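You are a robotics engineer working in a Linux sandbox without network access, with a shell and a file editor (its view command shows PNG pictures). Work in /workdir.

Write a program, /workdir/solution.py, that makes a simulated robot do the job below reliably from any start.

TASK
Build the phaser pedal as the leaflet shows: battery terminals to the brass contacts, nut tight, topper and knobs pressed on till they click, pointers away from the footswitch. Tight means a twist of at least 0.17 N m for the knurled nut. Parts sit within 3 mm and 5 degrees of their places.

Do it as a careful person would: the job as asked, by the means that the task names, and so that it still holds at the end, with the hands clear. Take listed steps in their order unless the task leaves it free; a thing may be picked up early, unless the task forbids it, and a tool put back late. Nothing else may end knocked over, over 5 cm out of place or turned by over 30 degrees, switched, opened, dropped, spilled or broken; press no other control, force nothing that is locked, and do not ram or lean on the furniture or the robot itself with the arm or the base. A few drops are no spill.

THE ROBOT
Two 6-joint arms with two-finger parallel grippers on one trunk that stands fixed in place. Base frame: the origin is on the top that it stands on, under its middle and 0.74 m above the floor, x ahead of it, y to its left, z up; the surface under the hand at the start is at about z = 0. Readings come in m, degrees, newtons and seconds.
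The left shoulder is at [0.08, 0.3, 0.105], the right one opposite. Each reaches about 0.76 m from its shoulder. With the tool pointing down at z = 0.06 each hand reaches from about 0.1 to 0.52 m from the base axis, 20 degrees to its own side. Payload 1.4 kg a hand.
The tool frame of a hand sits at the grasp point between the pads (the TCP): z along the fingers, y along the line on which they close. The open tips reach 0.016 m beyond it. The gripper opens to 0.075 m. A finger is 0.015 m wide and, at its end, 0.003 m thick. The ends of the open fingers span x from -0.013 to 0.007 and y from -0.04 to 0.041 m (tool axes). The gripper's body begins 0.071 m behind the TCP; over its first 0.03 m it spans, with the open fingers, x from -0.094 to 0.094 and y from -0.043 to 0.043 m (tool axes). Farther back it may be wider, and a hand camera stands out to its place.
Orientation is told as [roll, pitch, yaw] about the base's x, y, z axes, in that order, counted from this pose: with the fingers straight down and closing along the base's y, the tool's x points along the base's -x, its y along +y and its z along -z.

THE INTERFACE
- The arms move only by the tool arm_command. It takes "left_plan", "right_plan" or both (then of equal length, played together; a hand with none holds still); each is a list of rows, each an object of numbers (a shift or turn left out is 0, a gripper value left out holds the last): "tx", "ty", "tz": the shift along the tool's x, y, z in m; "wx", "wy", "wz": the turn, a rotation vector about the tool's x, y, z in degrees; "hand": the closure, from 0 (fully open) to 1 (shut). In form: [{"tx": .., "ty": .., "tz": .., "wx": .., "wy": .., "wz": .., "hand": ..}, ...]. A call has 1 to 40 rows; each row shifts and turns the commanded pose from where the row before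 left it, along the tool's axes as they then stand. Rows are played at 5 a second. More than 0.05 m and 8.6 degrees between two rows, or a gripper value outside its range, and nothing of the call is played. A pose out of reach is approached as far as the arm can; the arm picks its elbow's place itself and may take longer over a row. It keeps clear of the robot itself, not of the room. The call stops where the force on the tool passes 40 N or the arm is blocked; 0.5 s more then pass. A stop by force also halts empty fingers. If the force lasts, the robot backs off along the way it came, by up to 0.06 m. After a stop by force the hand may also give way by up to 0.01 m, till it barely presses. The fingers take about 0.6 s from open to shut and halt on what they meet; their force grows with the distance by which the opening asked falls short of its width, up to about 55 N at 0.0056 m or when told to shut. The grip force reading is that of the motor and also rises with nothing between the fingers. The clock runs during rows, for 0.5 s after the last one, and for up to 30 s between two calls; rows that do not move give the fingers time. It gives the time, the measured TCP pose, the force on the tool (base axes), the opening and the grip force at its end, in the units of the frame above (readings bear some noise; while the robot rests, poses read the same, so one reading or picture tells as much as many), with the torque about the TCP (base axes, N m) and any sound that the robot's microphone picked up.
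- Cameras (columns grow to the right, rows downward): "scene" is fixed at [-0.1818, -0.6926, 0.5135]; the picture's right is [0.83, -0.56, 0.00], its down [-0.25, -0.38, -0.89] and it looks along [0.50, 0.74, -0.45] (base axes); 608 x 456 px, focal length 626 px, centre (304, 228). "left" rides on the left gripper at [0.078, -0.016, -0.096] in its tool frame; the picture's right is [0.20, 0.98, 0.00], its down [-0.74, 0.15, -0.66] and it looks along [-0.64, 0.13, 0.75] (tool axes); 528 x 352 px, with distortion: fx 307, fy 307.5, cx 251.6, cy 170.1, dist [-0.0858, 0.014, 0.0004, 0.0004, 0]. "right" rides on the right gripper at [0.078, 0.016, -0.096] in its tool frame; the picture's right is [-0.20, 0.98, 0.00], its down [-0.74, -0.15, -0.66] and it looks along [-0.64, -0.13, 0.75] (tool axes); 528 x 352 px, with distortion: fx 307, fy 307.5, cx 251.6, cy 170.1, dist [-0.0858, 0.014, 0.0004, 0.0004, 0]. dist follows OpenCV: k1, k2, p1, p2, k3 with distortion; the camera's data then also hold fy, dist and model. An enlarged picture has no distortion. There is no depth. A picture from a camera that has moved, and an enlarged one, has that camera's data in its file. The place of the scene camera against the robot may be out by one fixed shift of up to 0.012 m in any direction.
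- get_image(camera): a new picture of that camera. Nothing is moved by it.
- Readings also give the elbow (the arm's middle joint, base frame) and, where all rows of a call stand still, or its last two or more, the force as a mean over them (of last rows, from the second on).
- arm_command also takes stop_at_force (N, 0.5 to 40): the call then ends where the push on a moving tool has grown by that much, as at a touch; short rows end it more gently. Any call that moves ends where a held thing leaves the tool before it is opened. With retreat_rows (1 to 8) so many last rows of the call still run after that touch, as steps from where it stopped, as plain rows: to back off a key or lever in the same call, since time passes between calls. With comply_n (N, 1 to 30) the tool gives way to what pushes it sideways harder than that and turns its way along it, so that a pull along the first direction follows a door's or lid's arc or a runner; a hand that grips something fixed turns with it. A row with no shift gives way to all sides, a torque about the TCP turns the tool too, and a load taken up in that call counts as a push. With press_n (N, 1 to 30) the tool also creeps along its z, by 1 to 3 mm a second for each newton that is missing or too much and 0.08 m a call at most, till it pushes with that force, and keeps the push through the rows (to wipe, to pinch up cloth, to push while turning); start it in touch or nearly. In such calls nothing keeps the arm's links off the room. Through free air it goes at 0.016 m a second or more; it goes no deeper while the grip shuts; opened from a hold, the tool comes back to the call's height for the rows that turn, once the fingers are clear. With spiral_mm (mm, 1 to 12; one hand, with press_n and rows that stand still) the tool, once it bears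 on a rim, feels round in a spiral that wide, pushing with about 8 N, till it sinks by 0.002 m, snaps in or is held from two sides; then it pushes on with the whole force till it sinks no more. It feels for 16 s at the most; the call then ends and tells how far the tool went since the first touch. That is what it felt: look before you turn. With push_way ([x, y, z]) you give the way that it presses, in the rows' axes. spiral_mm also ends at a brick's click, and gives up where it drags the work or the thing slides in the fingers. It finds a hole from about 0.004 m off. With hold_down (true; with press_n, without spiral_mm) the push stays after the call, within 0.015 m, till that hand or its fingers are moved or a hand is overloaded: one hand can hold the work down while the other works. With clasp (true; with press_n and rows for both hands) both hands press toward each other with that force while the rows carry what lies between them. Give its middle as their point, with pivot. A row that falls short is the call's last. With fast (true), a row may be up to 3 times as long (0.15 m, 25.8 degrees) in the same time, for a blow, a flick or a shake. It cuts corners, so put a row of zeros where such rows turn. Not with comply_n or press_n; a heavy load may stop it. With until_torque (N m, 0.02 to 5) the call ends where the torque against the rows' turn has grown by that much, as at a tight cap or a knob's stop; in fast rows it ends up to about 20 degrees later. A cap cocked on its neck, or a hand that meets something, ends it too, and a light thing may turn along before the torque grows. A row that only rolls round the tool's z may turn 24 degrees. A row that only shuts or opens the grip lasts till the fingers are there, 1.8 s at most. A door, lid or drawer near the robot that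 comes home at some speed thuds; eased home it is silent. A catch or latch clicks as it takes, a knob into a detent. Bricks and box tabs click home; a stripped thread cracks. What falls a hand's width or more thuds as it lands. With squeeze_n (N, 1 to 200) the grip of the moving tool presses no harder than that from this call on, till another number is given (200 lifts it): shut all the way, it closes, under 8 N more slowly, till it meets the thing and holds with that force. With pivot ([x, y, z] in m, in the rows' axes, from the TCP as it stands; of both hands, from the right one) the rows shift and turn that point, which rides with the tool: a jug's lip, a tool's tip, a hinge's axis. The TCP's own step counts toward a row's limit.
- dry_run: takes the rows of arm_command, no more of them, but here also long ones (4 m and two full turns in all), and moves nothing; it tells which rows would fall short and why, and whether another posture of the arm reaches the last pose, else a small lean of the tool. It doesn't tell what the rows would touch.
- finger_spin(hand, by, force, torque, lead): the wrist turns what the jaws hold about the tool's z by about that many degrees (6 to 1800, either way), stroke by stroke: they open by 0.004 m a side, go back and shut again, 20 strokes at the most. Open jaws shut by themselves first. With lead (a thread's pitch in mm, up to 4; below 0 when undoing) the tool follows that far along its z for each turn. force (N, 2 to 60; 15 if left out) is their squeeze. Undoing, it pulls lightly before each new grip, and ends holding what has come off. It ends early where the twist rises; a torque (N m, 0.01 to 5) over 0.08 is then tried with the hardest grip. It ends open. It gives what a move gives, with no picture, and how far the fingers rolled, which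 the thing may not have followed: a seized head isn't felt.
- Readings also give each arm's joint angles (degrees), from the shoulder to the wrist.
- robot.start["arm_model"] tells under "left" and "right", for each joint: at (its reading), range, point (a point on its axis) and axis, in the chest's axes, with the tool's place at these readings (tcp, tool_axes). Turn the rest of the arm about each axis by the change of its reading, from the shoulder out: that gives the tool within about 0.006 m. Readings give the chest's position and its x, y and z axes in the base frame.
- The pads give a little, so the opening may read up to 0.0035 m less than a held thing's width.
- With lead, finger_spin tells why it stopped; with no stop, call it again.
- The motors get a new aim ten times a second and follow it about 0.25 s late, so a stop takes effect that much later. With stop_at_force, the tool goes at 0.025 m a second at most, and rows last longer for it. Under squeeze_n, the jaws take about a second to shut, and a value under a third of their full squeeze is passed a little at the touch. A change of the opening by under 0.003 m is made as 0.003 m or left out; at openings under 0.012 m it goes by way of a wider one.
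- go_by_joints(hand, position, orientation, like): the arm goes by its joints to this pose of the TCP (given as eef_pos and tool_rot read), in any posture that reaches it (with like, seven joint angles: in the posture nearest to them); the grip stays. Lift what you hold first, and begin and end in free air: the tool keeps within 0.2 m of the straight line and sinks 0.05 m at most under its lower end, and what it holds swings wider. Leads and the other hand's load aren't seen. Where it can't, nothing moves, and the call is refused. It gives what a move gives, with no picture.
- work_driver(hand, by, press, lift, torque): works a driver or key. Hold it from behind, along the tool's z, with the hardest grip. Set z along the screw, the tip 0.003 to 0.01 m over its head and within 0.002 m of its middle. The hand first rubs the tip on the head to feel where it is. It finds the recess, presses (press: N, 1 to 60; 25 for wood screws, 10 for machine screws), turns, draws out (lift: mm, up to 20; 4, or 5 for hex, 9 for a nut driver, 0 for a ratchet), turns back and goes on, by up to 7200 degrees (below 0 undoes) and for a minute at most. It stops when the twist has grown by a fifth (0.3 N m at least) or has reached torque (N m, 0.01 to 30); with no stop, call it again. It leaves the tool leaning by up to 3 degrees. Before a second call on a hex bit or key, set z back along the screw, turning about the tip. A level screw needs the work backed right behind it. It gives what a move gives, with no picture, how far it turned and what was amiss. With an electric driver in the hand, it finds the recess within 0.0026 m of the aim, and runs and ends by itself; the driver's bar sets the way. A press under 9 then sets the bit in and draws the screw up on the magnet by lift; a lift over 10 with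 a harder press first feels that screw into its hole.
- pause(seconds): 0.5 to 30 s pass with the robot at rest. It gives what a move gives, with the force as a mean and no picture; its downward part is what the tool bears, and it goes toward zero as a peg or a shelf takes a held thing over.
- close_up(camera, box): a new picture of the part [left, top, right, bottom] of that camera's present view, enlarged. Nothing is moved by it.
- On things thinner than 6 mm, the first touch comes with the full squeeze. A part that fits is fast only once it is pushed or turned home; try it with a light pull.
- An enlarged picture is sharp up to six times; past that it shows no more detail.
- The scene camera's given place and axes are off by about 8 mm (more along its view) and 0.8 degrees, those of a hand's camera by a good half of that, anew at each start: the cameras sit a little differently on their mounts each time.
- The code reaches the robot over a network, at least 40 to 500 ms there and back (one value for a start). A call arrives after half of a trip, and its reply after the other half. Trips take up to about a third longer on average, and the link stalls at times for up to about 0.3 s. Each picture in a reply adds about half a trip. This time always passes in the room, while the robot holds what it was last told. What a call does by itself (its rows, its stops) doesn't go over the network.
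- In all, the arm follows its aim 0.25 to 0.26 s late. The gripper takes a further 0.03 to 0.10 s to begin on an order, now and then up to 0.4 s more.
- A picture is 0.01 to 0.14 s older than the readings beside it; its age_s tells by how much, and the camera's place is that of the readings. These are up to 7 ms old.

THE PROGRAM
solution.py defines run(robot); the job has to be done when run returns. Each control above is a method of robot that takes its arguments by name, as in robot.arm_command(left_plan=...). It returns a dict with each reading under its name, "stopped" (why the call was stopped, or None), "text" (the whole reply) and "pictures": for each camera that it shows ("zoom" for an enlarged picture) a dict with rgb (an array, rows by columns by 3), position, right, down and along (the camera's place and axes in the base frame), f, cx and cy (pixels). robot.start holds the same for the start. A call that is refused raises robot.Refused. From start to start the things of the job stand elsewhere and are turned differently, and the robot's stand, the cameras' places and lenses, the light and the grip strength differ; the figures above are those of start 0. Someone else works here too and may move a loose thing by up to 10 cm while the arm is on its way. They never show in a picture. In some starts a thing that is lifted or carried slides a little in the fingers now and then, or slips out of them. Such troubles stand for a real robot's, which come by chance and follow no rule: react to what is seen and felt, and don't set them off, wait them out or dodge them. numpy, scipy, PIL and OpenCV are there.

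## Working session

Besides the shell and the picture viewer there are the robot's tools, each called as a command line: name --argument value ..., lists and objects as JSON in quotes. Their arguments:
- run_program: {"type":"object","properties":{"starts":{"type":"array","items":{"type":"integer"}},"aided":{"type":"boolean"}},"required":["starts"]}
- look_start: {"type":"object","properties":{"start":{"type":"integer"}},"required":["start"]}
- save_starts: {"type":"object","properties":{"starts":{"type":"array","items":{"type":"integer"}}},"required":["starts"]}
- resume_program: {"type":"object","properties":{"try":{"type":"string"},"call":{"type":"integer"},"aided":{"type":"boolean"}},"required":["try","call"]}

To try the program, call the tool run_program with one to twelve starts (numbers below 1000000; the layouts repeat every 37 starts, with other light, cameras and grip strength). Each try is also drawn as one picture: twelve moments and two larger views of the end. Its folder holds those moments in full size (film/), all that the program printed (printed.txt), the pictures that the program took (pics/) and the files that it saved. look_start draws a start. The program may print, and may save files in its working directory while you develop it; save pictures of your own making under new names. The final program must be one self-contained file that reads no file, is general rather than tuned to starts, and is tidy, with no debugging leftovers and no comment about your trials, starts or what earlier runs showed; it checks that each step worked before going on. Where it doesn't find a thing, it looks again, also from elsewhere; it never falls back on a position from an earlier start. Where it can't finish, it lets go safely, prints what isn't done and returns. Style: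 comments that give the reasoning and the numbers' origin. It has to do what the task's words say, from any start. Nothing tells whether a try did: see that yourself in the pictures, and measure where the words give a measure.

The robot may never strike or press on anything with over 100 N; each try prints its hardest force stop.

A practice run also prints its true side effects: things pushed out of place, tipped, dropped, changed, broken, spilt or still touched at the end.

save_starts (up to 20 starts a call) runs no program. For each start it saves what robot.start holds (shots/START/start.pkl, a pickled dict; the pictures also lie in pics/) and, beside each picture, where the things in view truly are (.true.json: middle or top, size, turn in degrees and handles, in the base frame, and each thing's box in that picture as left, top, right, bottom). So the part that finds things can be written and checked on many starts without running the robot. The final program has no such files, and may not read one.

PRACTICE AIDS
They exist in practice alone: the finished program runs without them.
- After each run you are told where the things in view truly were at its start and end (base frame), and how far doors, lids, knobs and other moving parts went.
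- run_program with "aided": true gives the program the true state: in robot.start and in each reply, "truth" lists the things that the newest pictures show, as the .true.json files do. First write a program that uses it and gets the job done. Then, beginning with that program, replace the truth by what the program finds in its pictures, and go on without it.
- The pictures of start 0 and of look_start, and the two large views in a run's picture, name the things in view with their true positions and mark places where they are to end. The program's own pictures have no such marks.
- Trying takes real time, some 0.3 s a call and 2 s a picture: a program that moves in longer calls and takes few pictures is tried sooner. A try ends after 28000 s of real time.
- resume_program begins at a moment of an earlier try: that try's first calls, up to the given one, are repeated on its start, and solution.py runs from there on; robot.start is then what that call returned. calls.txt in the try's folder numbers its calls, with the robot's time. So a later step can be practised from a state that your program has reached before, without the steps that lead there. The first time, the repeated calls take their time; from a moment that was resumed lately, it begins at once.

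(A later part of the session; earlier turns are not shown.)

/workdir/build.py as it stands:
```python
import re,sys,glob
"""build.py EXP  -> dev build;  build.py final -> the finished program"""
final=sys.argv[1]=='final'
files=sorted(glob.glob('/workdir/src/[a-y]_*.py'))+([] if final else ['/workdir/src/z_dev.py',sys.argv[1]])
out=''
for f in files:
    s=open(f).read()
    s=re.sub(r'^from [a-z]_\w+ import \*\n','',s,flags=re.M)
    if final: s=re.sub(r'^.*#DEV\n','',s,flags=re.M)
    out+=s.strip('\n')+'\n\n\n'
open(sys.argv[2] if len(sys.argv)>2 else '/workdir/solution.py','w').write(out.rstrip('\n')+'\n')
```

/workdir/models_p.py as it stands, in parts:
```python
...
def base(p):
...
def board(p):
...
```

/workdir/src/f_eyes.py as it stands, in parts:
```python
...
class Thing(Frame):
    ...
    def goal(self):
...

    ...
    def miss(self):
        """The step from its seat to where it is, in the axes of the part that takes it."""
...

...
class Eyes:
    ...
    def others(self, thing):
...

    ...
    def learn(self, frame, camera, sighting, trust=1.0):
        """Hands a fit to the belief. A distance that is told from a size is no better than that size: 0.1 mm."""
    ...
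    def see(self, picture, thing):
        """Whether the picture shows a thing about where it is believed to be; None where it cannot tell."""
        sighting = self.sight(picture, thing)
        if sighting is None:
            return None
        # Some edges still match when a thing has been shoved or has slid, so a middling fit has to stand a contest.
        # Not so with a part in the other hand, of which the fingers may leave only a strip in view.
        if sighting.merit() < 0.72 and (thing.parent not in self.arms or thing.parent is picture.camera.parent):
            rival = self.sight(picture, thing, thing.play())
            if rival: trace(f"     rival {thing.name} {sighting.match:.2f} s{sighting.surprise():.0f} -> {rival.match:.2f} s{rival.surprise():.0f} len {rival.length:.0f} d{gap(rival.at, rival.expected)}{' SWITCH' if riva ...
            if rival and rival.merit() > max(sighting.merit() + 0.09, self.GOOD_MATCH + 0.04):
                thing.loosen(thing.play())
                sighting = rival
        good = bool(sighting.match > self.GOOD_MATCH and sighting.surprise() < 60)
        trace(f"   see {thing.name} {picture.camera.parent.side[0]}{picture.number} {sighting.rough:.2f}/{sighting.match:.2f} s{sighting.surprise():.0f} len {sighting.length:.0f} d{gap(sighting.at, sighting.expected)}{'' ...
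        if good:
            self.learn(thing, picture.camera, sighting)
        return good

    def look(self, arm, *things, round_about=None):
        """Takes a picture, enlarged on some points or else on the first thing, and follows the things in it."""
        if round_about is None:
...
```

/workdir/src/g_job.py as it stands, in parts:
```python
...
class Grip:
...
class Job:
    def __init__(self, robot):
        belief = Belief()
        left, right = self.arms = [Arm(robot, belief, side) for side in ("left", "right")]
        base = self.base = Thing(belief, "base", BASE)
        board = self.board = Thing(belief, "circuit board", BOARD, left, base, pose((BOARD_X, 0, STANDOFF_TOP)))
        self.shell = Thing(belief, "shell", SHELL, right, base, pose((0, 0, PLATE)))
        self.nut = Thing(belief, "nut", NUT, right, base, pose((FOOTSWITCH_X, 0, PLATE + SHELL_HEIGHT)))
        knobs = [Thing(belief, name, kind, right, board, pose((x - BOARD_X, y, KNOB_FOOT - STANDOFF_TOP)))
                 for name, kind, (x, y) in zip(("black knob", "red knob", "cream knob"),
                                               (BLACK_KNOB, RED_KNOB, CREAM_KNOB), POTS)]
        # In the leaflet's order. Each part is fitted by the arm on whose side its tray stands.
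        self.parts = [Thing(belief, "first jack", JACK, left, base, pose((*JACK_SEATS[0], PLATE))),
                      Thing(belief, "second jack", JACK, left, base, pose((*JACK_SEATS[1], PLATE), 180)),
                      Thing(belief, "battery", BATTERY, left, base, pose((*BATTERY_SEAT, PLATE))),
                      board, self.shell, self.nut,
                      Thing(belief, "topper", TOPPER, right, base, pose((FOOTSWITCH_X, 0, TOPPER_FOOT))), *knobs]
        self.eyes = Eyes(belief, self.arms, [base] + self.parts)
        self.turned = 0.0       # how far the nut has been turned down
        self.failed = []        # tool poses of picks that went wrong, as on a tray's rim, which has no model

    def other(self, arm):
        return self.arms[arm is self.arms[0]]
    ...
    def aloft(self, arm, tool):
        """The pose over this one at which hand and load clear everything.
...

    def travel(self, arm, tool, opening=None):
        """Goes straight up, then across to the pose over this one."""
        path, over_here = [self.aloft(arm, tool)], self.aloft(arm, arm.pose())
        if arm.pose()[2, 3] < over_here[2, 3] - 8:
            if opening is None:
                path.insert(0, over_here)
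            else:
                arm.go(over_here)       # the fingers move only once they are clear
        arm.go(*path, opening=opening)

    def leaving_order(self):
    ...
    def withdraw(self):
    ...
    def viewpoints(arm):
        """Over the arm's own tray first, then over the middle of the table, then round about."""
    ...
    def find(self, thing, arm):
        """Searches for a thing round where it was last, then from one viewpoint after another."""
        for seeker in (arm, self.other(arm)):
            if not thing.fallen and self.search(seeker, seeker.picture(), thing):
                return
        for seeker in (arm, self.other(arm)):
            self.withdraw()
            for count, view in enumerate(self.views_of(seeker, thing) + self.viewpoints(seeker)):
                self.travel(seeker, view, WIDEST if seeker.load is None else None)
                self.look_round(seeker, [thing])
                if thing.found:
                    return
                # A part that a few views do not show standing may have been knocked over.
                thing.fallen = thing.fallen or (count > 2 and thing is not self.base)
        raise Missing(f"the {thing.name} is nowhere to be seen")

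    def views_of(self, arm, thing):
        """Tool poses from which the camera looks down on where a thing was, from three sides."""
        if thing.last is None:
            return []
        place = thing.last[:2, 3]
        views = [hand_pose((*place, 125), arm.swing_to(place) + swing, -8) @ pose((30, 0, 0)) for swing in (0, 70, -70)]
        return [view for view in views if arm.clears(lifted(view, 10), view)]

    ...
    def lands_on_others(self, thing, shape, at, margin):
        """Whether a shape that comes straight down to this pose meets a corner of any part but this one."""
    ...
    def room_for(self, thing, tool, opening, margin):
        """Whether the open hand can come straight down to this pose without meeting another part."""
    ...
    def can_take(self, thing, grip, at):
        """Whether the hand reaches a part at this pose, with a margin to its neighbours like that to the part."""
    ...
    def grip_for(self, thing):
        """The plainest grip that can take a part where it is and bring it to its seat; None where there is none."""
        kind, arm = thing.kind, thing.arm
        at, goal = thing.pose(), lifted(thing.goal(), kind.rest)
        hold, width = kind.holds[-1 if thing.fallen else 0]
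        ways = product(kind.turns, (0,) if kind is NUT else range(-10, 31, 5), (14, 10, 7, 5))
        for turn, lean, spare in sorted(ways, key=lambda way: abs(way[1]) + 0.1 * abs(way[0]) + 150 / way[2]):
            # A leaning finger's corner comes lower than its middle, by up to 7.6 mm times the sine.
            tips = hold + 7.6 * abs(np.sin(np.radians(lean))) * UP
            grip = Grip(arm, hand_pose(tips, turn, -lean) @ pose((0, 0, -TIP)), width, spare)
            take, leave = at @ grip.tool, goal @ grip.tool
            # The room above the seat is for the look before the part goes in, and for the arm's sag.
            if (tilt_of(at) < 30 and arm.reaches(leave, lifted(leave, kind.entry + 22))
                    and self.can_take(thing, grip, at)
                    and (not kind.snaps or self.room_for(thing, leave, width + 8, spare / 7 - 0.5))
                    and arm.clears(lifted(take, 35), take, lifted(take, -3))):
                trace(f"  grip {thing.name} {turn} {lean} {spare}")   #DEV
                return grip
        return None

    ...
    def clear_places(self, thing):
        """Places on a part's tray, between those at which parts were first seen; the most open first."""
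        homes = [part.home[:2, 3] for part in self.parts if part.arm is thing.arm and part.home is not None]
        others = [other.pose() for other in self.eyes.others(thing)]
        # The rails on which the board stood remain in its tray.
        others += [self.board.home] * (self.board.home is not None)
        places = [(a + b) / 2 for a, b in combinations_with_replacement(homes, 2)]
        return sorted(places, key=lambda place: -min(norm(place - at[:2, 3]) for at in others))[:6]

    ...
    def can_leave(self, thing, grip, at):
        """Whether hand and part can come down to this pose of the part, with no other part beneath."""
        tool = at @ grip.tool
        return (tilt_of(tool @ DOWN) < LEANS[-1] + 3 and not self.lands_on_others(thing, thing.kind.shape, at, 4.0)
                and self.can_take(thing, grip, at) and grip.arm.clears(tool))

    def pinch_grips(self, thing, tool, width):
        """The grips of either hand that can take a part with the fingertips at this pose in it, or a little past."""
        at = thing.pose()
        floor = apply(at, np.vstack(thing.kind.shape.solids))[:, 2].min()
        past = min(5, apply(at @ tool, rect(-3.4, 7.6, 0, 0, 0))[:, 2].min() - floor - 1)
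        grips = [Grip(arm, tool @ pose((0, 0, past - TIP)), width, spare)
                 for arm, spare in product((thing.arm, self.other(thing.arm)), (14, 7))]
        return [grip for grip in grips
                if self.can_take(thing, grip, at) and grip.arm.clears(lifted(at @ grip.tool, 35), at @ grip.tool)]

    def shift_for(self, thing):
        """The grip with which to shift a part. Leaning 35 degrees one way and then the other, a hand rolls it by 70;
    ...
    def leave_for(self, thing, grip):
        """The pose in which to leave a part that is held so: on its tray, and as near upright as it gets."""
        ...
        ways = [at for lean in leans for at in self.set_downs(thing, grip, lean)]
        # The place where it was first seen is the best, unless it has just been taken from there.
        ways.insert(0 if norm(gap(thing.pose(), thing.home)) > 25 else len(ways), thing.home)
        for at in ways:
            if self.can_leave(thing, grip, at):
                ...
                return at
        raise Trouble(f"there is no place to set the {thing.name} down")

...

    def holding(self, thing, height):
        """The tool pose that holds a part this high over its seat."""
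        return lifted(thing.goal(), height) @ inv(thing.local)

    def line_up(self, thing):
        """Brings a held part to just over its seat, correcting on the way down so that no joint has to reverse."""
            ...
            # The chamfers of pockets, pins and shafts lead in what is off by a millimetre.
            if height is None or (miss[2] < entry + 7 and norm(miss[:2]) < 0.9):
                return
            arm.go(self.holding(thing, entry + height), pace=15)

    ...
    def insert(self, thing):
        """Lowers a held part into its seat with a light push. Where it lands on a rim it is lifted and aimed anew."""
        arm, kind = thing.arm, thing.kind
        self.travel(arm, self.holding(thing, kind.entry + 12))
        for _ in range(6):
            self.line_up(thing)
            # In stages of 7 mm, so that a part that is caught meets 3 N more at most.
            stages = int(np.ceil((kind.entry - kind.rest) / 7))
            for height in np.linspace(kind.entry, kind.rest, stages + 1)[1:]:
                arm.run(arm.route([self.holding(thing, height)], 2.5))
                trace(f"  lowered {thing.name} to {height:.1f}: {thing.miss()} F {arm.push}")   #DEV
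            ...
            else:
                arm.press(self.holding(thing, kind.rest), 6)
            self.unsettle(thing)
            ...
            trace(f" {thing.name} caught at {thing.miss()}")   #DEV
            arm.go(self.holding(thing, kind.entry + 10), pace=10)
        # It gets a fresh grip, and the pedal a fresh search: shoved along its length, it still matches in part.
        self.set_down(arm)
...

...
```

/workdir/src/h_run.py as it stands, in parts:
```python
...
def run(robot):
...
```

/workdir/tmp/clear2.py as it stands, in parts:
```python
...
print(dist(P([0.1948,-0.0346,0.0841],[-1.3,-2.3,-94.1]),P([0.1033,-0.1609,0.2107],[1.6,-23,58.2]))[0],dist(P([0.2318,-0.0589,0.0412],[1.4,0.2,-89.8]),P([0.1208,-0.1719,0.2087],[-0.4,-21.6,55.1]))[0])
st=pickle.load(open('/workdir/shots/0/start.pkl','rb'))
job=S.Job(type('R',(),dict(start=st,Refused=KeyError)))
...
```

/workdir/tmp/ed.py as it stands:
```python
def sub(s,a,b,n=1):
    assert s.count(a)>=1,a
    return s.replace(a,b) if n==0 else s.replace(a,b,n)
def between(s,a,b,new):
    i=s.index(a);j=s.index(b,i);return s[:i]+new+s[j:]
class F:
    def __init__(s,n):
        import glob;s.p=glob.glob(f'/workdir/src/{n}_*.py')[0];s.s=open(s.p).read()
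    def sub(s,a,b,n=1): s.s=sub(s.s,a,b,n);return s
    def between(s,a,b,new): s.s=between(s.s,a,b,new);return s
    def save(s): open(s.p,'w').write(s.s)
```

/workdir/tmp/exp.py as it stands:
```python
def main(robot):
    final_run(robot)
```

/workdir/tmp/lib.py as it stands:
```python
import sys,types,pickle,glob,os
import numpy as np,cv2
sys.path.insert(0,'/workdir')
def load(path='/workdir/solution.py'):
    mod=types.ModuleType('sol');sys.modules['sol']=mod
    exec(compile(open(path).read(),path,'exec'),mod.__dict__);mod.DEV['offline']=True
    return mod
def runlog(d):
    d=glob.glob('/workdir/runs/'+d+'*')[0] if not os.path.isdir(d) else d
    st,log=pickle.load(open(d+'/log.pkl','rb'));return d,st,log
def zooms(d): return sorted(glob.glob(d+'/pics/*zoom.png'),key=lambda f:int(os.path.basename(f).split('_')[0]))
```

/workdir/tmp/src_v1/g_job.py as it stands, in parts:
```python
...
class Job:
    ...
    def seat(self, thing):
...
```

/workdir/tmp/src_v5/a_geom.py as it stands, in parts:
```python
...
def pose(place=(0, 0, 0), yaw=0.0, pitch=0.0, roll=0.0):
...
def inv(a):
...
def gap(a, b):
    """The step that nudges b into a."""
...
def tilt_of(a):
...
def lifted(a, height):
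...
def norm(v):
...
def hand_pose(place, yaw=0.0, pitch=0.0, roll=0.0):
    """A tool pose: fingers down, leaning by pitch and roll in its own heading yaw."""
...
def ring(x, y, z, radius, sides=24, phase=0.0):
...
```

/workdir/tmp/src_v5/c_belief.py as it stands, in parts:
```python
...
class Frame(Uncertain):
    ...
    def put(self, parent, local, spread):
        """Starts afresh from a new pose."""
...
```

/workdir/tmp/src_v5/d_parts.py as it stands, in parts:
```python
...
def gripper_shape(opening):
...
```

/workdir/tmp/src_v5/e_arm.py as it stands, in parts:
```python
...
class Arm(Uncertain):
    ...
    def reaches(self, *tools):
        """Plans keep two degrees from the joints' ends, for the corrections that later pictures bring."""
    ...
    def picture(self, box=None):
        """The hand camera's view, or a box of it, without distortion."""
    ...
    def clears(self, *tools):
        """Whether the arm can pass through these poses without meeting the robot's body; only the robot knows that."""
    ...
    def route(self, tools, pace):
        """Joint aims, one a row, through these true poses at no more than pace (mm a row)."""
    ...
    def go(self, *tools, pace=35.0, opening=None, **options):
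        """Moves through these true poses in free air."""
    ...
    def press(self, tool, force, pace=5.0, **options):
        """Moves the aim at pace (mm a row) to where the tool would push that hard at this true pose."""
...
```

```bash
cd /workdir; awk '$1>=135 && $1<=260' runs/038_start155/trace.txt | grep -v -E "dry|arm_command" | cut -c1-170 | sed -n 1,125p
```

```text
135 159.7    see base l76 0.22/0.74 s4 len 240 d[-1.59 -0.45  0.8  -0.32  0.23 -0.07]
135 159.7    see circuit board l76 0.52/0.79 s2 len 795 d[ 0.07  0.09 -0.14  0.03  0.08 -0.01]
136 159.7    see base r77 0.37/0.75 s7 len 474 d[ 0.22  0.29 -0.36 -0.03  0.13  0.01]
136 159.7    see circuit board r77 0.42/0.69 s5 len 590 d[ 0.58 -0.33 -0.03  0.22  0.38  0.02]
136 159.7   watch circuit board: miss [ 1.37  1.02 61.42  0.46 -0.07  0.31] doubt [0.19 0.14 0.14 0.11 0.11 0.11]
138 162.3    see base l78 0.24/0.74 s3 len 178 d[-0.25 -0.82  0.1  -0.04 -0.04  0.1 ]
138 162.3    see circuit board l78 0.53/0.79 s2 len 796 d[-0.04 -0.07  0.1  -0.01 -0.03 -0.02]
139 162.3    see base r79 0.32/0.76 s3 len 308 d[ 0.29  0.19  0.03  0.01 -0.07 -0.03]
139 162.3    see circuit board r79 0.44/0.77 s14 len 632 d[ 0.05  0.03 -1.01  0.21  0.02  0.1 ]
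139 162.3   watch circuit board: miss [ 0.15  0.04 16.91  0.7   0.01 -0.06] doubt [0.14 0.1  0.12 0.1  0.1  0.09]
141 164.6    see base l80 0.27/0.73 s11 len 220 d[-0.8  -0.45 -0.41  0.07  0.09  0.29]
141 164.6    see circuit board l80 0.52/0.79 s2 len 795 d[-0.06 -0.05  0.13 -0.03 -0.03 -0.01]
142 164.6    see base r81 0.30/0.75 s3 len 273 d[ 0.07  0.09  0.04  0.   -0.08 -0.05]
142 164.6    see circuit board r81 0.40/0.76 s24 len 625 d[-0.19 -0.07 -0.9   0.24 -0.09  0.08]
142 164.6   watch circuit board: miss [ 0.96  0.16 11.41  0.1  -0.18 -0.19] doubt [0.09 0.08 0.1  0.1  0.1  0.09]
144 166.9    see base l82 0.24/0.76 s10 len 218 d[ 0.56  0.29 -0.75  0.04 -0.    0.2 ]
144 166.9    see circuit board l82 0.52/0.79 s4 len 794 d[-0.09 -0.09  0.22 -0.03 -0.02 -0.04]
145 166.9    see base r83 0.30/0.75 s2 len 265 d[ 0.08  0.   -0.05 -0.03 -0.06 -0.04]
145 166.9    see circuit board r83 0.45/0.77 s26 len 612 d[-0.44  0.22 -0.41  0.   -0.05  0.21]
145 166.9   watch circuit board: miss [-0.3   0.88  9.49 -0.14  0.02  0.14] doubt [0.08 0.07 0.1  0.09 0.09 0.08]
147 169.2    see base l84 0.25/0.71 s20 len 216 d[-0.9   0.04 -0.96  0.05  0.02  0.23]
147 169.2    see circuit board l84 0.52/0.80 s5 len 794 d[-0.09 -0.08  0.22 -0.01 -0.02 -0.01]
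148 169.2    see base r85 0.31/0.76 s3 len 267 d[ 0.1  -0.02 -0.01 -0.04 -0.05 -0.07]
148 169.2    see circuit board r85 0.46/0.77 s11 len 624 d[-0.13 -0.2  -0.33  0.23  0.06  0.1 ]
148 169.2   watch circuit board: miss [-0.14  0.13 11.92 -0.04  0.01  0.06] doubt [0.08 0.07 0.1  0.09 0.09 0.08]
149 172.8   lowered circuit board to 0.0: [-0.22 -0.53  5.34 -0.57 -0.05  0.1 ] F 3.6
150 172.8    see base l86 0.25/0.75 s8 len 203 d[ 0.09 -0.31 -1.   -0.01 -0.07  0.3 ]
150 172.8    see circuit board l86 0.52/0.79 s1 len 792 d[-0.15 -0.17  0.35 -0.15 -0.12 -0.1 ]
151 172.8    see base r87 0.30/0.76 s6 len 280 d[ 0.15  0.3  -0.08  0.01 -0.02 -0.37]
151 172.8    see circuit board r87 0.46/0.77 s14 len 620 d[-0.37 -0.02 -0.24  0.33  0.02  0.38]
151 172.8   watch circuit board: miss [-0.11 -0.23  5.85 -0.5  -0.11  0.13] doubt [0.1  0.09 0.11 0.12 0.11 0.12]
151 172.8  circuit board caught at [-0.11 -0.23  5.85 -0.5  -0.11  0.13]
153 175.2    see base l88 0.25/0.72 s5 len 208 d[-0.64  0.38 -0.05  0.14  0.12  0.11]
153 175.2    see circuit board l88 0.52/0.79 s4 len 795 d[-0.13 -0.09  0.27 -0.07 -0.02 -0.09]
154 175.2    see base r89 0.30/0.77 s3 len 294 d[ 0.03  0.09 -0.03 -0.03 -0.01 -0.14]
154 175.2    see circuit board r89 0.43/0.77 s20 len 634 d[-0.18 -0.13 -0.79  0.2   0.03  0.17]
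154 175.2   watch circuit board: miss [ 0.14 -0.79 15.32 -0.44 -0.13  0.04] doubt [0.1  0.08 0.11 0.1  0.1  0.1 ]
156 177.5    see base l90 0.26/0.73 s3 len 215 d[-0.04  0.08 -0.47  0.05  0.03  0.12]
156 177.5    see circuit board l90 0.52/0.79 s7 len 794 d[-0.12 -0.07  0.29 -0.   -0.   -0.07]
157 177.5    see base r91 0.31/0.76 s5 len 322 d[ 0.2   0.17 -0.04  0.01 -0.02 -0.15]
157 177.5    see circuit board r91 0.48/0.75 s12 len 629 d[-0.45 -0.26 -0.2   0.12 -0.06  0.14]
157 177.5   watch circuit board: miss [-0.15  0.21 20.51 -0.15 -0.04  0.04] doubt [0.1  0.08 0.11 0.09 0.1  0.09]
159 179.8    see base l92 0.27/0.76 s7 len 226 d[-0.32 -0.08 -0.89  0.05 -0.02  0.1 ]
159 179.8    see circuit board l92 0.51/0.80 s9 len 793 d[-0.14 -0.13  0.32 -0.02 -0.02 -0.07]
160 179.8    see base r93 0.30/0.76 s4 len 280 d[-0.04  0.02  0.02 -0.03 -0.02 -0.1 ]
160 179.8    see circuit board r93 0.51/0.77 s10 len 623 d[-0.5  -0.17 -0.03  0.11 -0.01  0.17]
160 179.8   watch circuit board: miss [-0.26  1.2  13.15  0.23 -0.01  0.06] doubt [0.09 0.07 0.1  0.09 0.09 0.08]
162 182.1    see base l94 0.25/0.74 s3 len 219 d[ 0.15 -0.22 -0.43 -0.    0.01  0.08]
162 182.1    see circuit board l94 0.51/0.79 s8 len 793 d[-0.12 -0.11  0.28 -0.01 -0.02 -0.05]
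163 182.1    see base r95 0.30/0.76 s3 len 270 d[ 0.01 -0.02  0.02 -0.05 -0.05 -0.07]
163 182.1    see circuit board r95 0.47/0.76 s8 len 623 d[-0.29 -0.13 -0.22  0.15 -0.02  0.11]
163 182.1   watch circuit board: miss [-0.08  0.45 11.39  0.19 -0.02  0.07] doubt [0.08 0.07 0.1  0.09 0.09 0.08]
164 185.4   lowered circuit board to 0.0: [ 0.31 -0.38  5.66 -0.04 -0.11  0.19] F 3.4
165 185.4    see base l96 0.25/0.77 s5 len 201 d[ 0.28  0.26 -0.65 -0.   -0.05  0.34]
165 185.4    see circuit board l96 0.52/0.79 s2 len 792 d[-0.15 -0.18  0.45 -0.12 -0.07 -0.2 ]
166 185.4    see base r97 0.30/0.76 s7 len 285 d[ 0.11  0.04 -0.13  0.01  0.01 -0.42]
166 185.4    see circuit board r97 0.47/0.78 s13 len 623 d[-0.32 -0.08 -0.36  0.3   0.07  0.31]
166 185.4   watch circuit board: miss [ 0.03 -0.56  5.84  0.06 -0.1   0.06] doubt [0.1  0.09 0.11 0.12 0.11 0.12]
166 185.4  circuit board caught at [ 0.03 -0.56  5.84  0.06 -0.1   0.06]
168 187.9    see base l98 0.21/0.60 s9 len 253 d[ 0.74  0.52 -0.04  0.14  0.06  0.2 ]
168 187.9    see circuit board l98 0.52/0.79 s5 len 796 d[-0.14 -0.1   0.32 -0.07 -0.03 -0.1 ]
169 187.9    see base r99 0.30/0.76 s4 len 298 d[ 0.09  0.13 -0.03  0.   -0.01 -0.17]
169 187.9    see circuit board r99 0.44/0.77 s19 len 633 d[-0.29 -0.27 -0.57  0.22  0.06  0.13]
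169 187.9   watch circuit board: miss [-0.14 -0.48 15.34 -0.05  0.06 -0.  ] doubt [0.1  0.08 0.11 0.1  0.1  0.1 ]
171 190.2    see base l100 0.26/0.70 s7 len 212 d[-0.61 -0.03 -0.53  0.04  0.05  0.14]
171 190.2    see circuit board l100 0.53/0.79 s7 len 795 d[-0.16 -0.11  0.32 -0.03 -0.04 -0.06]
172 190.2    see base r101 0.33/0.77 s6 len 315 d[ 0.13  0.15 -0.1  -0.01  0.02 -0.15]
172 190.2    see circuit board r101 0.48/0.76 s12 len 628 d[-0.53 -0.32  0.1   0.14 -0.09  0.19]
172 190.2   watch circuit board: miss [ 0.25 -1.07 20.29 -0.16 -0.09 -0.06] doubt [0.1  0.08 0.11 0.09 0.09 0.09]
174 192.4    see base l102 0.24/0.74 s5 len 219 d[ 0.5   0.24 -0.46  0.05  0.    0.14]
174 192.4    see circuit board l102 0.53/0.79 s7 len 795 d[-0.12 -0.09  0.27 -0.02 -0.03 -0.07]
175 192.4    see base r103 0.30/0.76 s4 len 265 d[-0.06 -0.02  0.04 -0.05 -0.02 -0.11]
175 192.4    see circuit board r103 0.48/0.77 s10 len 624 d[-0.49 -0.17 -0.13  0.1  -0.03  0.14]
175 192.4   watch circuit board: miss [-0.05 -0.1  12.49 -0.09 -0.07  0.03] doubt [0.09 0.07 0.1  0.09 0.09 0.08]
176 196.1   lowered circuit board to 0.0: [-0.49 -0.4   5.32 -0.32  0.05  0.07] F 3.6
177 196.1    see base l104 0.26/0.78 s7 len 206 d[-0.14 -0.38 -0.92  0.01 -0.04  0.28]
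177 196.1    see circuit board l104 0.52/0.80 s1 len 793 d[-0.14 -0.16  0.41 -0.12 -0.1  -0.21]
178 196.1    see base r105 0.29/0.76 s6 len 275 d[ 0.23  0.26 -0.02  0.02 -0.01 -0.36]
178 196.1    see circuit board r105 0.49/0.76 s11 len 619 d[-0.29  0.03 -0.24  0.29 -0.04  0.34]
178 196.1   watch circuit board: miss [-0.13 -0.09  5.88 -0.28 -0.06 -0.01] doubt [0.1  0.09 0.11 0.12 0.11 0.12]
178 196.1  circuit board caught at [-0.13 -0.09  5.88 -0.28 -0.06 -0.01]
180 198.5    see base l106 0.24/0.73 s10 len 209 d[-0.48  0.47 -0.66  0.21  0.11  0.18]
180 198.5    see circuit board l106 0.51/0.79 s3 len 795 d[-0.13 -0.09  0.27 -0.05 -0.01 -0.05]
181 198.5    see base r107 0.32/0.76 s3 len 297 d[ 0.04  0.08 -0.01 -0.02 -0.01 -0.14]
181 198.5    see circuit board r107 0.44/0.76 s24 len 633 d[-0.21 -0.29 -0.7   0.26  0.08  0.15]
181 198.5   watch circuit board: miss [ 0.41 -0.96 16.   -0.09 -0.04 -0.03] doubt [0.1  0.08 0.11 0.1  0.1  0.1 ]
183 200.8    see base l108 0.25/0.71 s6 len 213 d[ 0.02  0.08 -0.46  0.18  0.02  0.22]
183 200.8    see circuit board l108 0.51/0.78 s7 len 795 d[-0.14 -0.11  0.31 -0.04 -0.01 -0.08]
184 200.8    see base r109 0.35/0.77 s6 len 365 d[ 0.08  0.15 -0.08 -0.07  0.03 -0.11]
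184 200.8    see circuit board r109 0.48/0.76 s18 len 627 d[-0.41 -0.36 -0.23  0.22 -0.07  0.19]
184 200.8   watch circuit board: miss [ 0.3  -0.41 20.87  0.09  0.06 -0.08] doubt [0.1  0.08 0.1  0.09 0.09 0.09]
186 203.1    see base l110 0.26/0.72 s6 len 221 d[-0.4  -0.72 -0.38  0.06  0.03  0.09]
186 203.1    see circuit board l110 0.53/0.79 s8 len 793 d[-0.11 -0.1   0.28 -0.03 -0.01 -0.08]
187 203.1    see base r111 0.30/0.75 s4 len 276 d[-0.04  0.08  0.06 -0.04 -0.01 -0.09]
187 203.1    see circuit board r111 0.44/0.77 s14 len 623 d[-0.34 -0.13 -0.37  0.14  0.02  0.21]
187 203.1   watch circuit board: miss [-0.1   0.28 12.83 -0.01 -0.05  0.18] doubt [0.09 0.07 0.1  0.09 0.1  0.08]
188 206.8   lowered circuit board to 0.0: [ 0.39 -0.24  5.27 -0.53 -0.09 -0.07] F 4.3
189 206.8    see base l112 0.24/0.75 s5 len 203 d[ 0.31  0.14 -0.78 -0.01 -0.05  0.21]
189 206.8    see circuit board l112 0.52/0.80 s2 len 792 d[-0.16 -0.17  0.42 -0.14 -0.03 -0.22]
190 206.8    see base r113 0.30/0.76 s5 len 282 d[ 0.12  0.03 -0.08  0.01 -0.02 -0.35]
190 206.8    see circuit board r113 0.48/0.77 s16 len 616 d[-0.51 -0.03 -0.01  0.29 -0.08  0.45]
190 206.8   watch circuit board: miss [ 0.05 -0.16  5.82 -0.48 -0.13 -0.03] doubt [0.11 0.09 0.11 0.12 0.11 0.12]
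190 206.8  circuit board caught at [ 0.05 -0.16  5.82 -0.48 -0.13 -0.03]
192 209.3    see base l114 0.25/0.74 s5 len 217 d[-0.47  0.46 -0.28  0.12  0.11  0.11]
192 209.3    see circuit board l114 0.52/0.79 s3 len 793 d[-0.12 -0.11  0.27 -0.03  0.   -0.09]
193 209.3    see base r115 0.31/0.76 s3 len 302 d[ 0.1   0.13 -0.05 -0.01 -0.01 -0.15]
193 209.3    see circuit board r115 0.44/0.77 s20 len 632 d[-0.34 -0.27 -0.61  0.16  0.05  0.15]
193 209.3   watch circuit board: miss [ 0.52 -0.94 17.25 -0.22 -0.12  0.06] doubt [0.1  0.08 0.11 0.1  0.1  0.1 ]
195 211.6    see base l116 0.26/0.72 s4 len 227 d[-0.5   0.25  0.    0.05  0.08  0.11]
195 211.6    see circuit board l116 0.52/0.78 s6 len 794 d[-0.12 -0.08  0.27 -0.01 -0.02 -0.08]
196 211.6    see base r117 0.35/0.76 s8 len 364 d[ 0.13  0.14 -0.21 -0.08  0.09 -0.1 ]
196 211.6    see circuit board r117 0.45/0.76 s14 len 626 d[-0.45 -0.18 -0.4   0.13 -0.07  0.12]
196 211.6   watch circuit board: miss [ 0.06  0.29 20.74  0.07 -0.01  0.05] doubt [0.1  0.08 0.1  0.09 0.09 0.09]
198 213.9    see base l118 0.23/0.74 s12 len 221 d[ 0.11 -0.9  -0.87 -0.01 -0.03  0.16]
198 213.9    see circuit board l118 0.52/0.79 s9 len 793 d[-0.14 -0.13  0.31 -0.03 -0.01 -0.08]
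199 213.9    see base r119 0.31/0.76 s4 len 278 d[ 0.01  0.05  0.09 -0.03 -0.01 -0.1 ]
199 213.9    see circuit board r119 0.50/0.76 s9 len 626 d[-0.53 -0.22  0.31  0.08  0.    0.22]
199 213.9   watch circuit board: miss [-0.08  0.16 14.06  0.   -0.05 -0.03] doubt [0.09 0.07 0.1  0.09 0.09 0.08]
201 216.2    see base l120 0.26/0.76 s3 len 217 d[-0.16  0.16 -0.46  0.02  0.05  0.09]
201 216.2    see circuit board l120 0.52/0.79 s7 len 793 d[-0.11 -0.08  0.25 -0.02 -0.02 -0.06]
202 216.2    see base r121 0.31/0.75 s3 len 270 d[ 0.06 -0.05  0.03 -0.04 -0.05 -0.07]
202 216.2    see circuit board r121 0.44/0.76 s11 len 620 d[-0.3  -0.1  -0.36  0.14  0.    0.13]
202 216.2   watch circuit board: miss [-0.39  1.02  9.66  0.13  0.01  0.08] doubt [0.08 0.07 0.1  0.09 0.09 0.08]
204 218.5    see base l122 0.26/0.75 s5 len 215 d[-0.27  0.14 -0.58  0.03  0.01  0.11]
204 218.5    see circuit board l122 0.54/0.79 s9 len 794 d[-0.1  -0.07  0.23 -0.02 -0.02 -0.07]
```

```bash
cd /workdir; cp -r src tmp/src_v6; cd tmp; cat > e1.py <<'E'
from ed import *
g=F('g')
g.sub('''        self.failed = []        # tool poses of picks that went wrong, as on a tray's rim, which has no model
''','''        self.failed = []        # tool poses of picks that went wrong, as on a tray's rim, which has no model
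        self.awkward = []       # poses from which even an upright part could not be fitted
''')
g.sub('''    def travel(self, arm, tool, opening=None):
        """Goes straight up, then across to the pose over this one."""
        path, over_here = [self.aloft(arm, tool)], self.aloft(arm, arm.pose())
        if arm.pose()[2, 3] < over_here[2, 3] - 8:
            if opening is None:
                path.insert(0, over_here)
            else:
                arm.go(over_here)       # the fingers move only once they are clear
        arm.go(*path, opening=opening)
''','''    def gets_to(self, arm, *tools):
        """Whether the arm can pass through these poses, if need be by way of the open space over its tray.
        Close to the shoulder, it would swing the camera into itself by rolling its wrist."""
        return arm.clears(*tools) or arm.clears(self.viewpoints(arm)[2], *tools)

    def travel(self, arm, tool, opening=None):
        """Goes straight up, then across to the pose over this one."""
        path, over_here = [self.aloft(arm, tool)], self.aloft(arm, arm.pose())
        rise = [over_here] * int(arm.pose()[2, 3] < over_here[2, 3] - 8)
        if not arm.clears(*rise, *path) and self.gets_to(arm, *path):
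            path.insert(0, self.viewpoints(arm)[2])
        if rise and opening is not None:
            arm.go(rise.pop())      # the fingers move only once they are clear
        arm.go(*rise, *path, opening=opening)
''')
g.sub("return [view for view in views if arm.clears(lifted(view, 10), view)]","return [view for view in views if self.gets_to(arm, lifted(view, 10), view)]")
g.sub('''                    and (not kind.snaps or self.room_for(thing, leave, width + 8, spare / 7 - 0.5))
                    and arm.clears(lifted(take, 35), take, lifted(take, -3))):''','''                    and self.room_for(thing, leave, *((width + 8, spare / 7 - 0.5) if kind.snaps else (width, 0.5)))
                    and self.gets_to(arm, lifted(take, 35), take, lifted(take, -3))):''')
g.sub('''            # The room above the seat is for the look before the part goes in, and for the arm's sag.
''','''            # The reach above the seat is for the look before the part goes in, and for the arm's sag.
            # Between the knobs, the fingers also need room to open.
''')
g.sub('''        others += [self.board.home] * (self.board.home is not None)
''','''        others += [self.board.home] * (self.board.home is not None) + self.awkward
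''')
g.sub("and self.can_take(thing, grip, at) and grip.arm.clears(tool))","and self.can_take(thing, grip, at) and self.gets_to(grip.arm, tool))")
g.sub('''        return [grip for grip in grips
                if self.can_take(thing, grip, at) and grip.arm.clears(lifted(at @ grip.tool, 35), at @ grip.tool)]''','''        return [grip for grip in grips if self.can_take(thing, grip, at)
                and self.gets_to(grip.arm, lifted(at @ grip.tool, 35), at @ grip.tool)]''')
g.sub('''        self.withdraw()
        grip = self.shift_for(thing)
''','''        if tilt_of(thing.pose()) < 10:
            self.awkward.append(thing.pose())
        self.withdraw()
        grip = self.shift_for(thing)
''')
g.sub('''        # The place where it was first seen is the best, unless it has just been taken from there.
        ways.insert(0 if norm(gap(thing.pose(), thing.home)) > 25 else len(ways), thing.home)
''','''        # The place where it was first seen is the best, unless a part has had to be shifted from there.
        fresh = all(norm(gap(at, thing.home)) > 25 for at in self.awkward + [thing.pose()])
        ways.insert(0 if fresh else len(ways), thing.home)
''')
g.sub('''    def holding(self, thing, height):
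        """The tool pose that holds a part this high over its seat."""
        return lifted(thing.goal(), height) @ inv(thing.local)

    def line_up(self, thing):''','''    def holding(self, thing, height, aside=(0, 0)):
        """The tool pose that holds a part this high over its seat, and so far aside."""
        return lifted(thing.on.pose() @ pose((*aside, 0)) @ thing.seat, height) @ inv(thing.local)

    def line_up(self, thing, aside):''')
g.sub("norm(miss[:2]) < 0.9):\n                return\n            arm.go(self.holding(thing, entry + height), pace=15)","norm(miss[:2] - aside) < 0.9):\n                return\n            arm.go(self.holding(thing, entry + height, aside), pace=15)")
g.sub('''        self.travel(arm, self.holding(thing, kind.entry + 12))
        for _ in range(6):
            self.line_up(thing)
''','''        self.travel(arm, self.holding(thing, kind.entry + 12))
        aside, caught = np.zeros(2), []
        for _ in range(6):
            self.line_up(thing, aside)
''')
g.sub("arm.run(arm.route([self.holding(thing, height)], 2.5))","arm.run(arm.route([self.holding(thing, height, aside)], 2.5))")
g.sub("arm.press(self.holding(thing, kind.rest), 6)","arm.press(self.holding(thing, kind.rest, aside), 6)")
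g.sub('''            arm.go(self.holding(thing, kind.entry + 10), pace=10)
''','''            # The pictures may be out by half a millimetre or more: the aim moves off where it seemed in line but stuck.
            caught.append(miss[:2])
            aside = max([np.zeros(2), *ring(0, 0, 0, 0.8, 8)[:, :2]],
                        key=lambda aim: min(1.5, *np.linalg.norm(caught - aim, axis=1)) - norm(aim) / 2)
            arm.go(self.holding(thing, kind.entry + 10, aside), pace=10)
''')
g.save()
f=F('f')
f.sub('''        if good:
            self.learn(thing, picture.camera, sighting)
        return good
''','''        if good:
            self.learn(thing, picture.camera, sighting)
            if thing.parent is None and thing.last is None:
                thing.home = thing.pose()       # at first sight, the arm's own errors were not yet known
        return good
''')
f.save()
E
python3 e1.py; cd ..; python3 build.py tmp/exp.py; time python3 tmp/mock2.py 0 2>&1 | cut -c1-250
```

```text
0 472 162 first -90/0/14 | secon 90/0/14 | batte -90/0/14 | circu 0/0/14 | shell 0/0/14 | nut 0/0/14 | toppe 0/0/14 | black 0/0/14 | red k 0/0/14 | cream 0/0/14
1 409 134 first -90/0/14 | secon 90/0/14 | batte -90/0/14 | circu 0/0/14 | shell 0/0/14 | nut 0/0/14 | toppe 0/0/14 | black 0/0/14
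2 464 162 first -90/0/14 | secon 90/0/14 | batte -90/0/14 | circu 0/0/14 | shell 0/0/14 | nut 0/0/14 | toppe 0/0/14 | black 0/0/14 | red k 0/0/14 | cream 0/0/14
3 409 134 first -90/0/14 | secon 90/0/14 | batte -90/0/14 | circu 0/0/14 | shell 0/0/14 | nut 0/0/14 | toppe 0/0/14 | black 0/0/14
4 469 162 first -90/0/14 | secon 90/0/14 | batte -90/0/14 | circu 0/0/14 | shell 0/0/14 | nut 0/0/14 | toppe 0/0/14 | black 0/0/14 | red k 0/0/14 | cream 0/0/14
5 466 162 first -90/0/14 | secon 90/0/14 | batte -90/0/14 | circu 0/0/14 | shell 0/0/14 | nut 0/0/14 | toppe 0/0/14 | black 0/0/14 | red k 0/0/14 | cream 0/0/14
6 471 162 first -90/0/14 | secon 90/0/14 | batte -90/0/14 | circu 0/0/14 | shell 0/0/14 | nut 0/0/14 | toppe 0/0/14 | black 0/0/14 | red k 0/0/14 | cream 0/0/14
Traceback (most recent call last):
  File "/workdir/tmp/mock2.py", line 52, in <module>
    G=job.grip_for(p);g=G.tool
                        ^^^^^^
AttributeError: 'NoneType' object has no attribute 'tool'
real	0m16.923s
user	0m26.613s
sys	0m0.070s
```

```bash
cd /workdir; sed -i 's/G=job.grip_for(p);g=G.tool/G=job.grip_for(p)\n            if G is None: out.append("NONE "+p.name+str(job.base.pose()[:2,3])+str(round(M["yaw_of"](job.base.pose())))+str(p.pose()[:2,3]));continue\n            g=G.tool/' tmp/mock2.py; python3 tmp/mock2.py 0 $(seq 7 19) 2>&1 | cut -c1-250; cp solution.py /tmp/new.py; mv src src_new; cp -r tmp/src_v6 src; python3 build.py tmp/exp.py; python3 tmp/mock2.py 0 7 | cut -c1-250; rm -r src; mv src_new src; python3 build.py tmp/exp.py
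```

```text
7 435 148 first -90/-5/14 | secon 90/0/14 | NONE battery[285. -66.]23[343. 173.] | circu 0/0/14 | shell 0/0/14 | nut 0/0/14 | toppe 0/0/14 | black 0/0/14 | red k 0/0/14 | cream 0/0/14
8 466 162 first -90/0/14 | secon 90/0/14 | batte -90/0/14 | circu 0/-5/14 | shell 0/0/14 | nut 0/0/14 | toppe 0/0/14 | black 0/0/14 | red k 0/0/14 | cream 0/0/14
9 473 162 first -90/0/14 | secon 90/0/14 | batte -90/0/14 | circu 0/0/14 | shell 0/0/14 | nut 0/0/14 | toppe 0/0/14 | black 0/0/14 | red k 0/0/14 | cream 0/0/14
10 468 162 first -90/-5/14 | secon 90/0/14 | batte -90/0/14 | circu 0/-5/14 | shell 0/0/14 | nut 0/0/14 | toppe 0/0/14 | black 0/0/14 | red k 0/0/14 | cream 0/0/14
11 408 134 first -90/0/14 | secon 90/0/14 | batte -90/0/14 | circu 0/0/14 | shell 0/0/14 | nut 0/0/14 | black 0/0/14 | red k 0/0/14
12 471 162 first -90/0/14 | secon 90/0/14 | batte -90/0/14 | circu 0/0/14 | shell 0/0/14 | nut 0/0/14 | toppe 0/0/14 | black 0/0/14 | red k 0/0/14 | cream 0/0/14
13 345 106 first -90/0/14 | secon 90/0/14 | batte -90/0/14 | circu 0/0/14 | shell 0/0/14 | nut 0/0/14
14 470 162 first -90/0/14 | secon 90/0/14 | batte -90/0/14 | circu 0/0/14 | shell 0/0/14 | nut 0/0/14 | toppe 0/0/14 | black 0/0/14 | red k 0/0/14 | cream 0/0/14
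15 471 162 first -90/0/14 | secon 90/0/14 | batte -90/0/14 | circu 0/0/14 | shell 0/0/14 | nut 0/0/14 | toppe 0/0/14 | black 0/0/14 | red k 0/0/14 | cream 0/0/14
16 406 134 first -90/0/14 | secon 90/0/14 | batte -90/0/14 | circu 0/0/14 | shell 0/0/14 | nut 0/0/14 | toppe 0/0/14 | black 0/0/14
17 468 162 first -90/0/14 | secon 90/0/14 | batte -90/0/14 | circu 0/-5/14 | shell 0/0/14 | nut 0/0/14 | toppe 0/0/14 | black 0/0/14 | red k 0/0/14 | cream 0/0/14
18 348 106 first -90/0/14 | secon 90/0/14 | batte -90/0/14 | circu 0/0/14 | shell 0/0/14 | nut 0/0/14
19 467 162 first -90/0/14 | secon 90/0/14 | batte -90/0/14 | circu 0/0/14 | shell 0/0/14 | nut 0/0/14 | toppe 0/0/14 | black 0/0/14 | red k 0/0/14 | cream 0/0/14
7 464 162 first -90/-5/14 | secon 90/0/14 | batte -90/-5/14 | circu 0/0/14 | shell 0/0/14 | nut 0/0/14 | toppe 0/0/14 | black 0/0/14 | red k 0/0/14 | cream 0/0/14
```

```bash
cd /workdir; cat > /tmp/dbg.py <<'E'
import sys
s=open('/workdir/tmp/mock2.py').read()
s=s.replace('            if G is None:','''            if G is None:
                S=mod
                for lean in (-10,-5,0):
                    hold,width=p.kind.holds[0];tips=hold+7.6*abs(np.sin(np.radians(lean)))*S.UP
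                    gr=S.Grip(p.arm,S.hand_pose(tips,-90,-lean)@S.pose((0,0,-S.TIP)),width,14);leave=p.goal()@gr.tool
                    print(lean,p.arm.reaches(leave,S.lifted(leave,28)),job.can_take(p,gr,p.pose()),[job.room_for(p,leave,width,m) for m in (-1,0,.5,1)],[(o.name,job.lands_on_others(p,S.gripper_shape(width),leave,.5)) for o in job.eyes.others(p)][:1],[(o.name,o.pose()[:3,3].round()) for o in job.eyes.others(p)])
            if G is None:''',1)
exec(s)
E
python3 /tmp/dbg.py 0 7 | cut -c1-700
```

```text
-10 False True [True, True, True, True] [('base', False)] [('base', array([285., -66.,   2.])), ('first jack', array([316., -68.,   7.])), ('second jack', array([305., -42.,   7.])), ('circuit board', array([243., 150.,  15.])), ('shell', array([ 299., -204.,    6.])), ('nut', array([ 234., -255.,    6.])), ('topper', array([ 259., -302.,    6.])), ('black knob', array([ 293., -262.,    6.])), ('red knob', array([ 318., -309.,    6.])), ('cream knob', array([ 353., -268.,    6.]))]
-5 False True [True, True, True, True] [('base', False)] [('base', array([285., -66.,   2.])), ('first jack', array([316., -68.,   7.])), ('second jack', array([305., -42.,   7.])), ('circuit board', array([243., 150.,  15.])), ('shell', array([ 299., -204.,    6.])), ('nut', array([ 234., -255.,    6.])), ('topper', array([ 259., -302.,    6.])), ('black knob', array([ 293., -262.,    6.])), ('red knob', array([ 318., -309.,    6.])), ('cream knob', array([ 353., -268.,    6.]))]
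0 False True [True, True, True, True] [('base', False)] [('base', array([285., -66.,   2.])), ('first jack', array([316., -68.,   7.])), ('second jack', array([305., -42.,   7.])), ('circuit board', array([243., 150.,  15.])), ('shell', array([ 299., -204.,    6.])), ('nut', array([ 234., -255.,    6.])), ('topper', array([ 259., -302.,    6.])), ('black knob', array([ 293., -262.,    6.])), ('red knob', array([ 318., -309.,    6.])), ('cream knob', array([ 353., -268.,    6.]))]
7 435 148 first -90/-5/14 | secon 90/0/14 | NONE battery[285. -66.]23[343. 173.] | circu 0/0/14 | shell 0/0/14 | nut 0/0/14 | toppe 0/0/14 | black 0/0/14 | red k 0/0/14 | cream 0/0/14
```

```bash
cd /workdir/tmp; cat > room.py <<'E'
from lib import *
S=load()
class R: 
    start=pickle.load(open('/workdir/shots/0/start.pkl','rb'))
job=S.Job(R)
job.base.put(None,S.pose((260,-30,1.5)),np.ones(6));job.base.found=True;job.base.home=job.base.pose()
for p in job.parts[:2]: p.put(job.base,S.inv(job.base.pose())@p.goal(),np.ones(6));p.found=True
p=job.parts[2];k=p.kind;hold,width=k.holds[0]
def lv(lean,back=0,up=0):
    tips=hold+7.6*abs(np.sin(np.radians(lean)))*S.UP-np.array([0,back,-up])
    return p.goal()@S.hand_pose(tips,-90,-lean)@S.pose((0,0,-S.TIP))
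for up in (0,3):
  for back in (0,2,4,6,8):
    out=[]
    for lean in range(0,31,5):
        ms=[m for m in np.arange(-4,5.1,0.25) if job.room_for(p,lv(lean,back,up),width,m)]
        out.append('%d:%.2f'%(lean,max(ms) if ms else -9))
    print(up,back,' '.join(out))
for x in (220,260,300,330):
  for yaw in (-20,0,20):
    out=[]
    for y in range(-20,-141,-15):
        job.base.put(None,S.pose((x,y,1.5),yaw),np.ones(6))
        out.append('%d:'%y+'/'.join(str(next((l for l in range(0,40) if p.arm.reaches(lv(l),S.lifted(lv(l),h))),'-')) for h in (28,14)))
    print(x,yaw,' '.join(out))
E
python3 room.py; grep "pedal base" layouts.txt | cut -c1-80
```

```text
0 0 0:1.75 5:-0.50 10:-1.50 15:-1.50 20:-1.25 25:-1.25 30:-1.00
0 2 0:1.75 5:0.50 10:-1.50 15:-1.75 20:-1.75 25:-1.25 30:-1.25
0 4 0:1.75 5:1.75 10:-0.75 15:-2.00 20:-2.25 25:-1.75 30:-1.50
0 6 0:1.00 5:1.75 10:0.50 15:-1.75 20:-2.50 25:-2.25 30:-2.00
0 8 0:1.25 5:1.75 10:1.25 15:-1.25 20:-2.75 25:-2.75 30:-2.50
3 0 0:2.25 5:0.25 10:-1.00 15:-1.00 20:-0.75 25:-0.50 30:-0.25
3 2 0:2.50 5:1.50 10:-0.50 15:-1.00 20:-1.00 25:-0.75 30:-0.50
3 4 0:2.50 5:2.25 10:0.00 15:-1.25 20:-1.25 25:-1.00 30:-0.75
3 6 0:2.50 5:2.50 10:1.25 15:-0.75 20:-1.25 25:-1.25 30:-1.25
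3 8 0:2.50 5:2.50 10:2.25 15:-0.50 20:-1.25 25:-1.25 30:-1.25
220 -20 -20:0/0 -35:0/0 -50:0/0 -65:0/0 -80:0/0 -95:0/0 -110:0/0 -125:2/0 -140:5/3
220 0 -20:0/0 -35:0/0 -50:0/0 -65:0/0 -80:0/0 -95:0/0 -110:1/0 -125:4/3 -140:7/5
220 20 -20:0/0 -35:0/0 -50:0/0 -65:0/0 -80:0/0 -95:1/0 -110:3/2 -125:6/4 -140:8/7
260 -20 -20:0/0 -35:0/0 -50:0/0 -65:0/0 -80:0/0 -95:0/0 -110:1/0 -125:4/2 -140:7/6
260 0 -20:0/0 -35:0/0 -50:0/0 -65:0/0 -80:0/0 -95:1/0 -110:4/2 -125:7/5 -140:9/8
260 20 -20:0/0 -35:0/0 -50:0/0 -65:0/0 -80:1/0 -95:3/2 -110:6/4 -125:8/7 -140:11/10
300 -20 -20:0/0 -35:0/0 -50:0/0 -65:0/0 -80:0/0 -95:1/0 -110:5/2 -125:8/6 -140:12/10
300 0 -20:0/0 -35:0/0 -50:0/0 -65:0/0 -80:2/0 -95:4/3 -110:7/6 -125:10/8 -140:13/11
300 20 -20:0/0 -35:0/0 -50:0/0 -65:2/0 -80:4/2 -95:6/5 -110:9/7 -125:11/10 -140:14/13
330 -20 -20:0/0 -35:0/0 -50:0/0 -65:0/0 -80:1/0 -95:5/2 -110:8/6 -125:12/10 -140:16/14
330 0 -20:0/0 -35:0/0 -50:0/0 -65:2/0 -80:5/3 -95:7/6 -110:10/9 -125:13/12 -140:16/15
330 20 -20:0/0 -35:0/0 -50:2/1 -65:4/3 -80:7/5 -95:9/8 -110:12/10 -125:14/13 -140:17/16
     pedal base [0.244, -0.054, 0.034] [0.064, 0.15, 0.067] -108.0
     pedal base [0.302, -0.036, 0.034] [0.064, 0.15, 0.067] -93.0
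     pedal base [0.268, -0.058, 0.034] [0.064, 0.15, 0.067] -69.0
     pedal base [0.255, -0.04, 0.034] [0.064, 0.15, 0.067] -94.0
     pedal base [0.298, -0.021, 0.034] [0.064, 0.15, 0.067] -94.0
     pedal base [0.258, -0.037, 0.034] [0.064, 0.15, 0.067] -93.0
     pedal base [0.247, -0.048, 0.034] [0.064, 0.15, 0.067] -82.0
     pedal base [0.285, -0.066, 0.034] [0.064, 0.15, 0.067] -67.0
     pedal base [0.301, -0.043, 0.034] [0.064, 0.15, 0.067] -93.0
     pedal base [0.233, -0.049, 0.034] [0.064, 0.15, 0.067] -96.0
     pedal base [0.296, -0.056, 0.034] [0.064, 0.15, 0.067] -97.0
     pedal base [0.285, -0.026, 0.034] [0.064, 0.15, 0.067] -98.0
     pedal base [0.22, -0.05, 0.034] [0.064, 0.15, 0.067] -92.0
     pedal base [0.228, -0.012, 0.034] [0.064, 0.15, 0.067] -99.0
     pedal base [0.245, -0.013, 0.034] [0.064, 0.15, 0.067] -91.0
     pedal base [0.244, -0.015, 0.034] [0.064, 0.15, 0.067] -90.0
     pedal base [0.302, -0.027, 0.034] [0.064, 0.15, 0.067] -81.0
     pedal base [0.281, -0.06, 0.034] [0.064, 0.15, 0.067] -98.0
     pedal base [0.241, -0.018, 0.034] [0.064, 0.15, 0.067] -109.0
     pedal base [0.277, -0.031, 0.034] [0.064, 0.15, 0.067] -90.0
```

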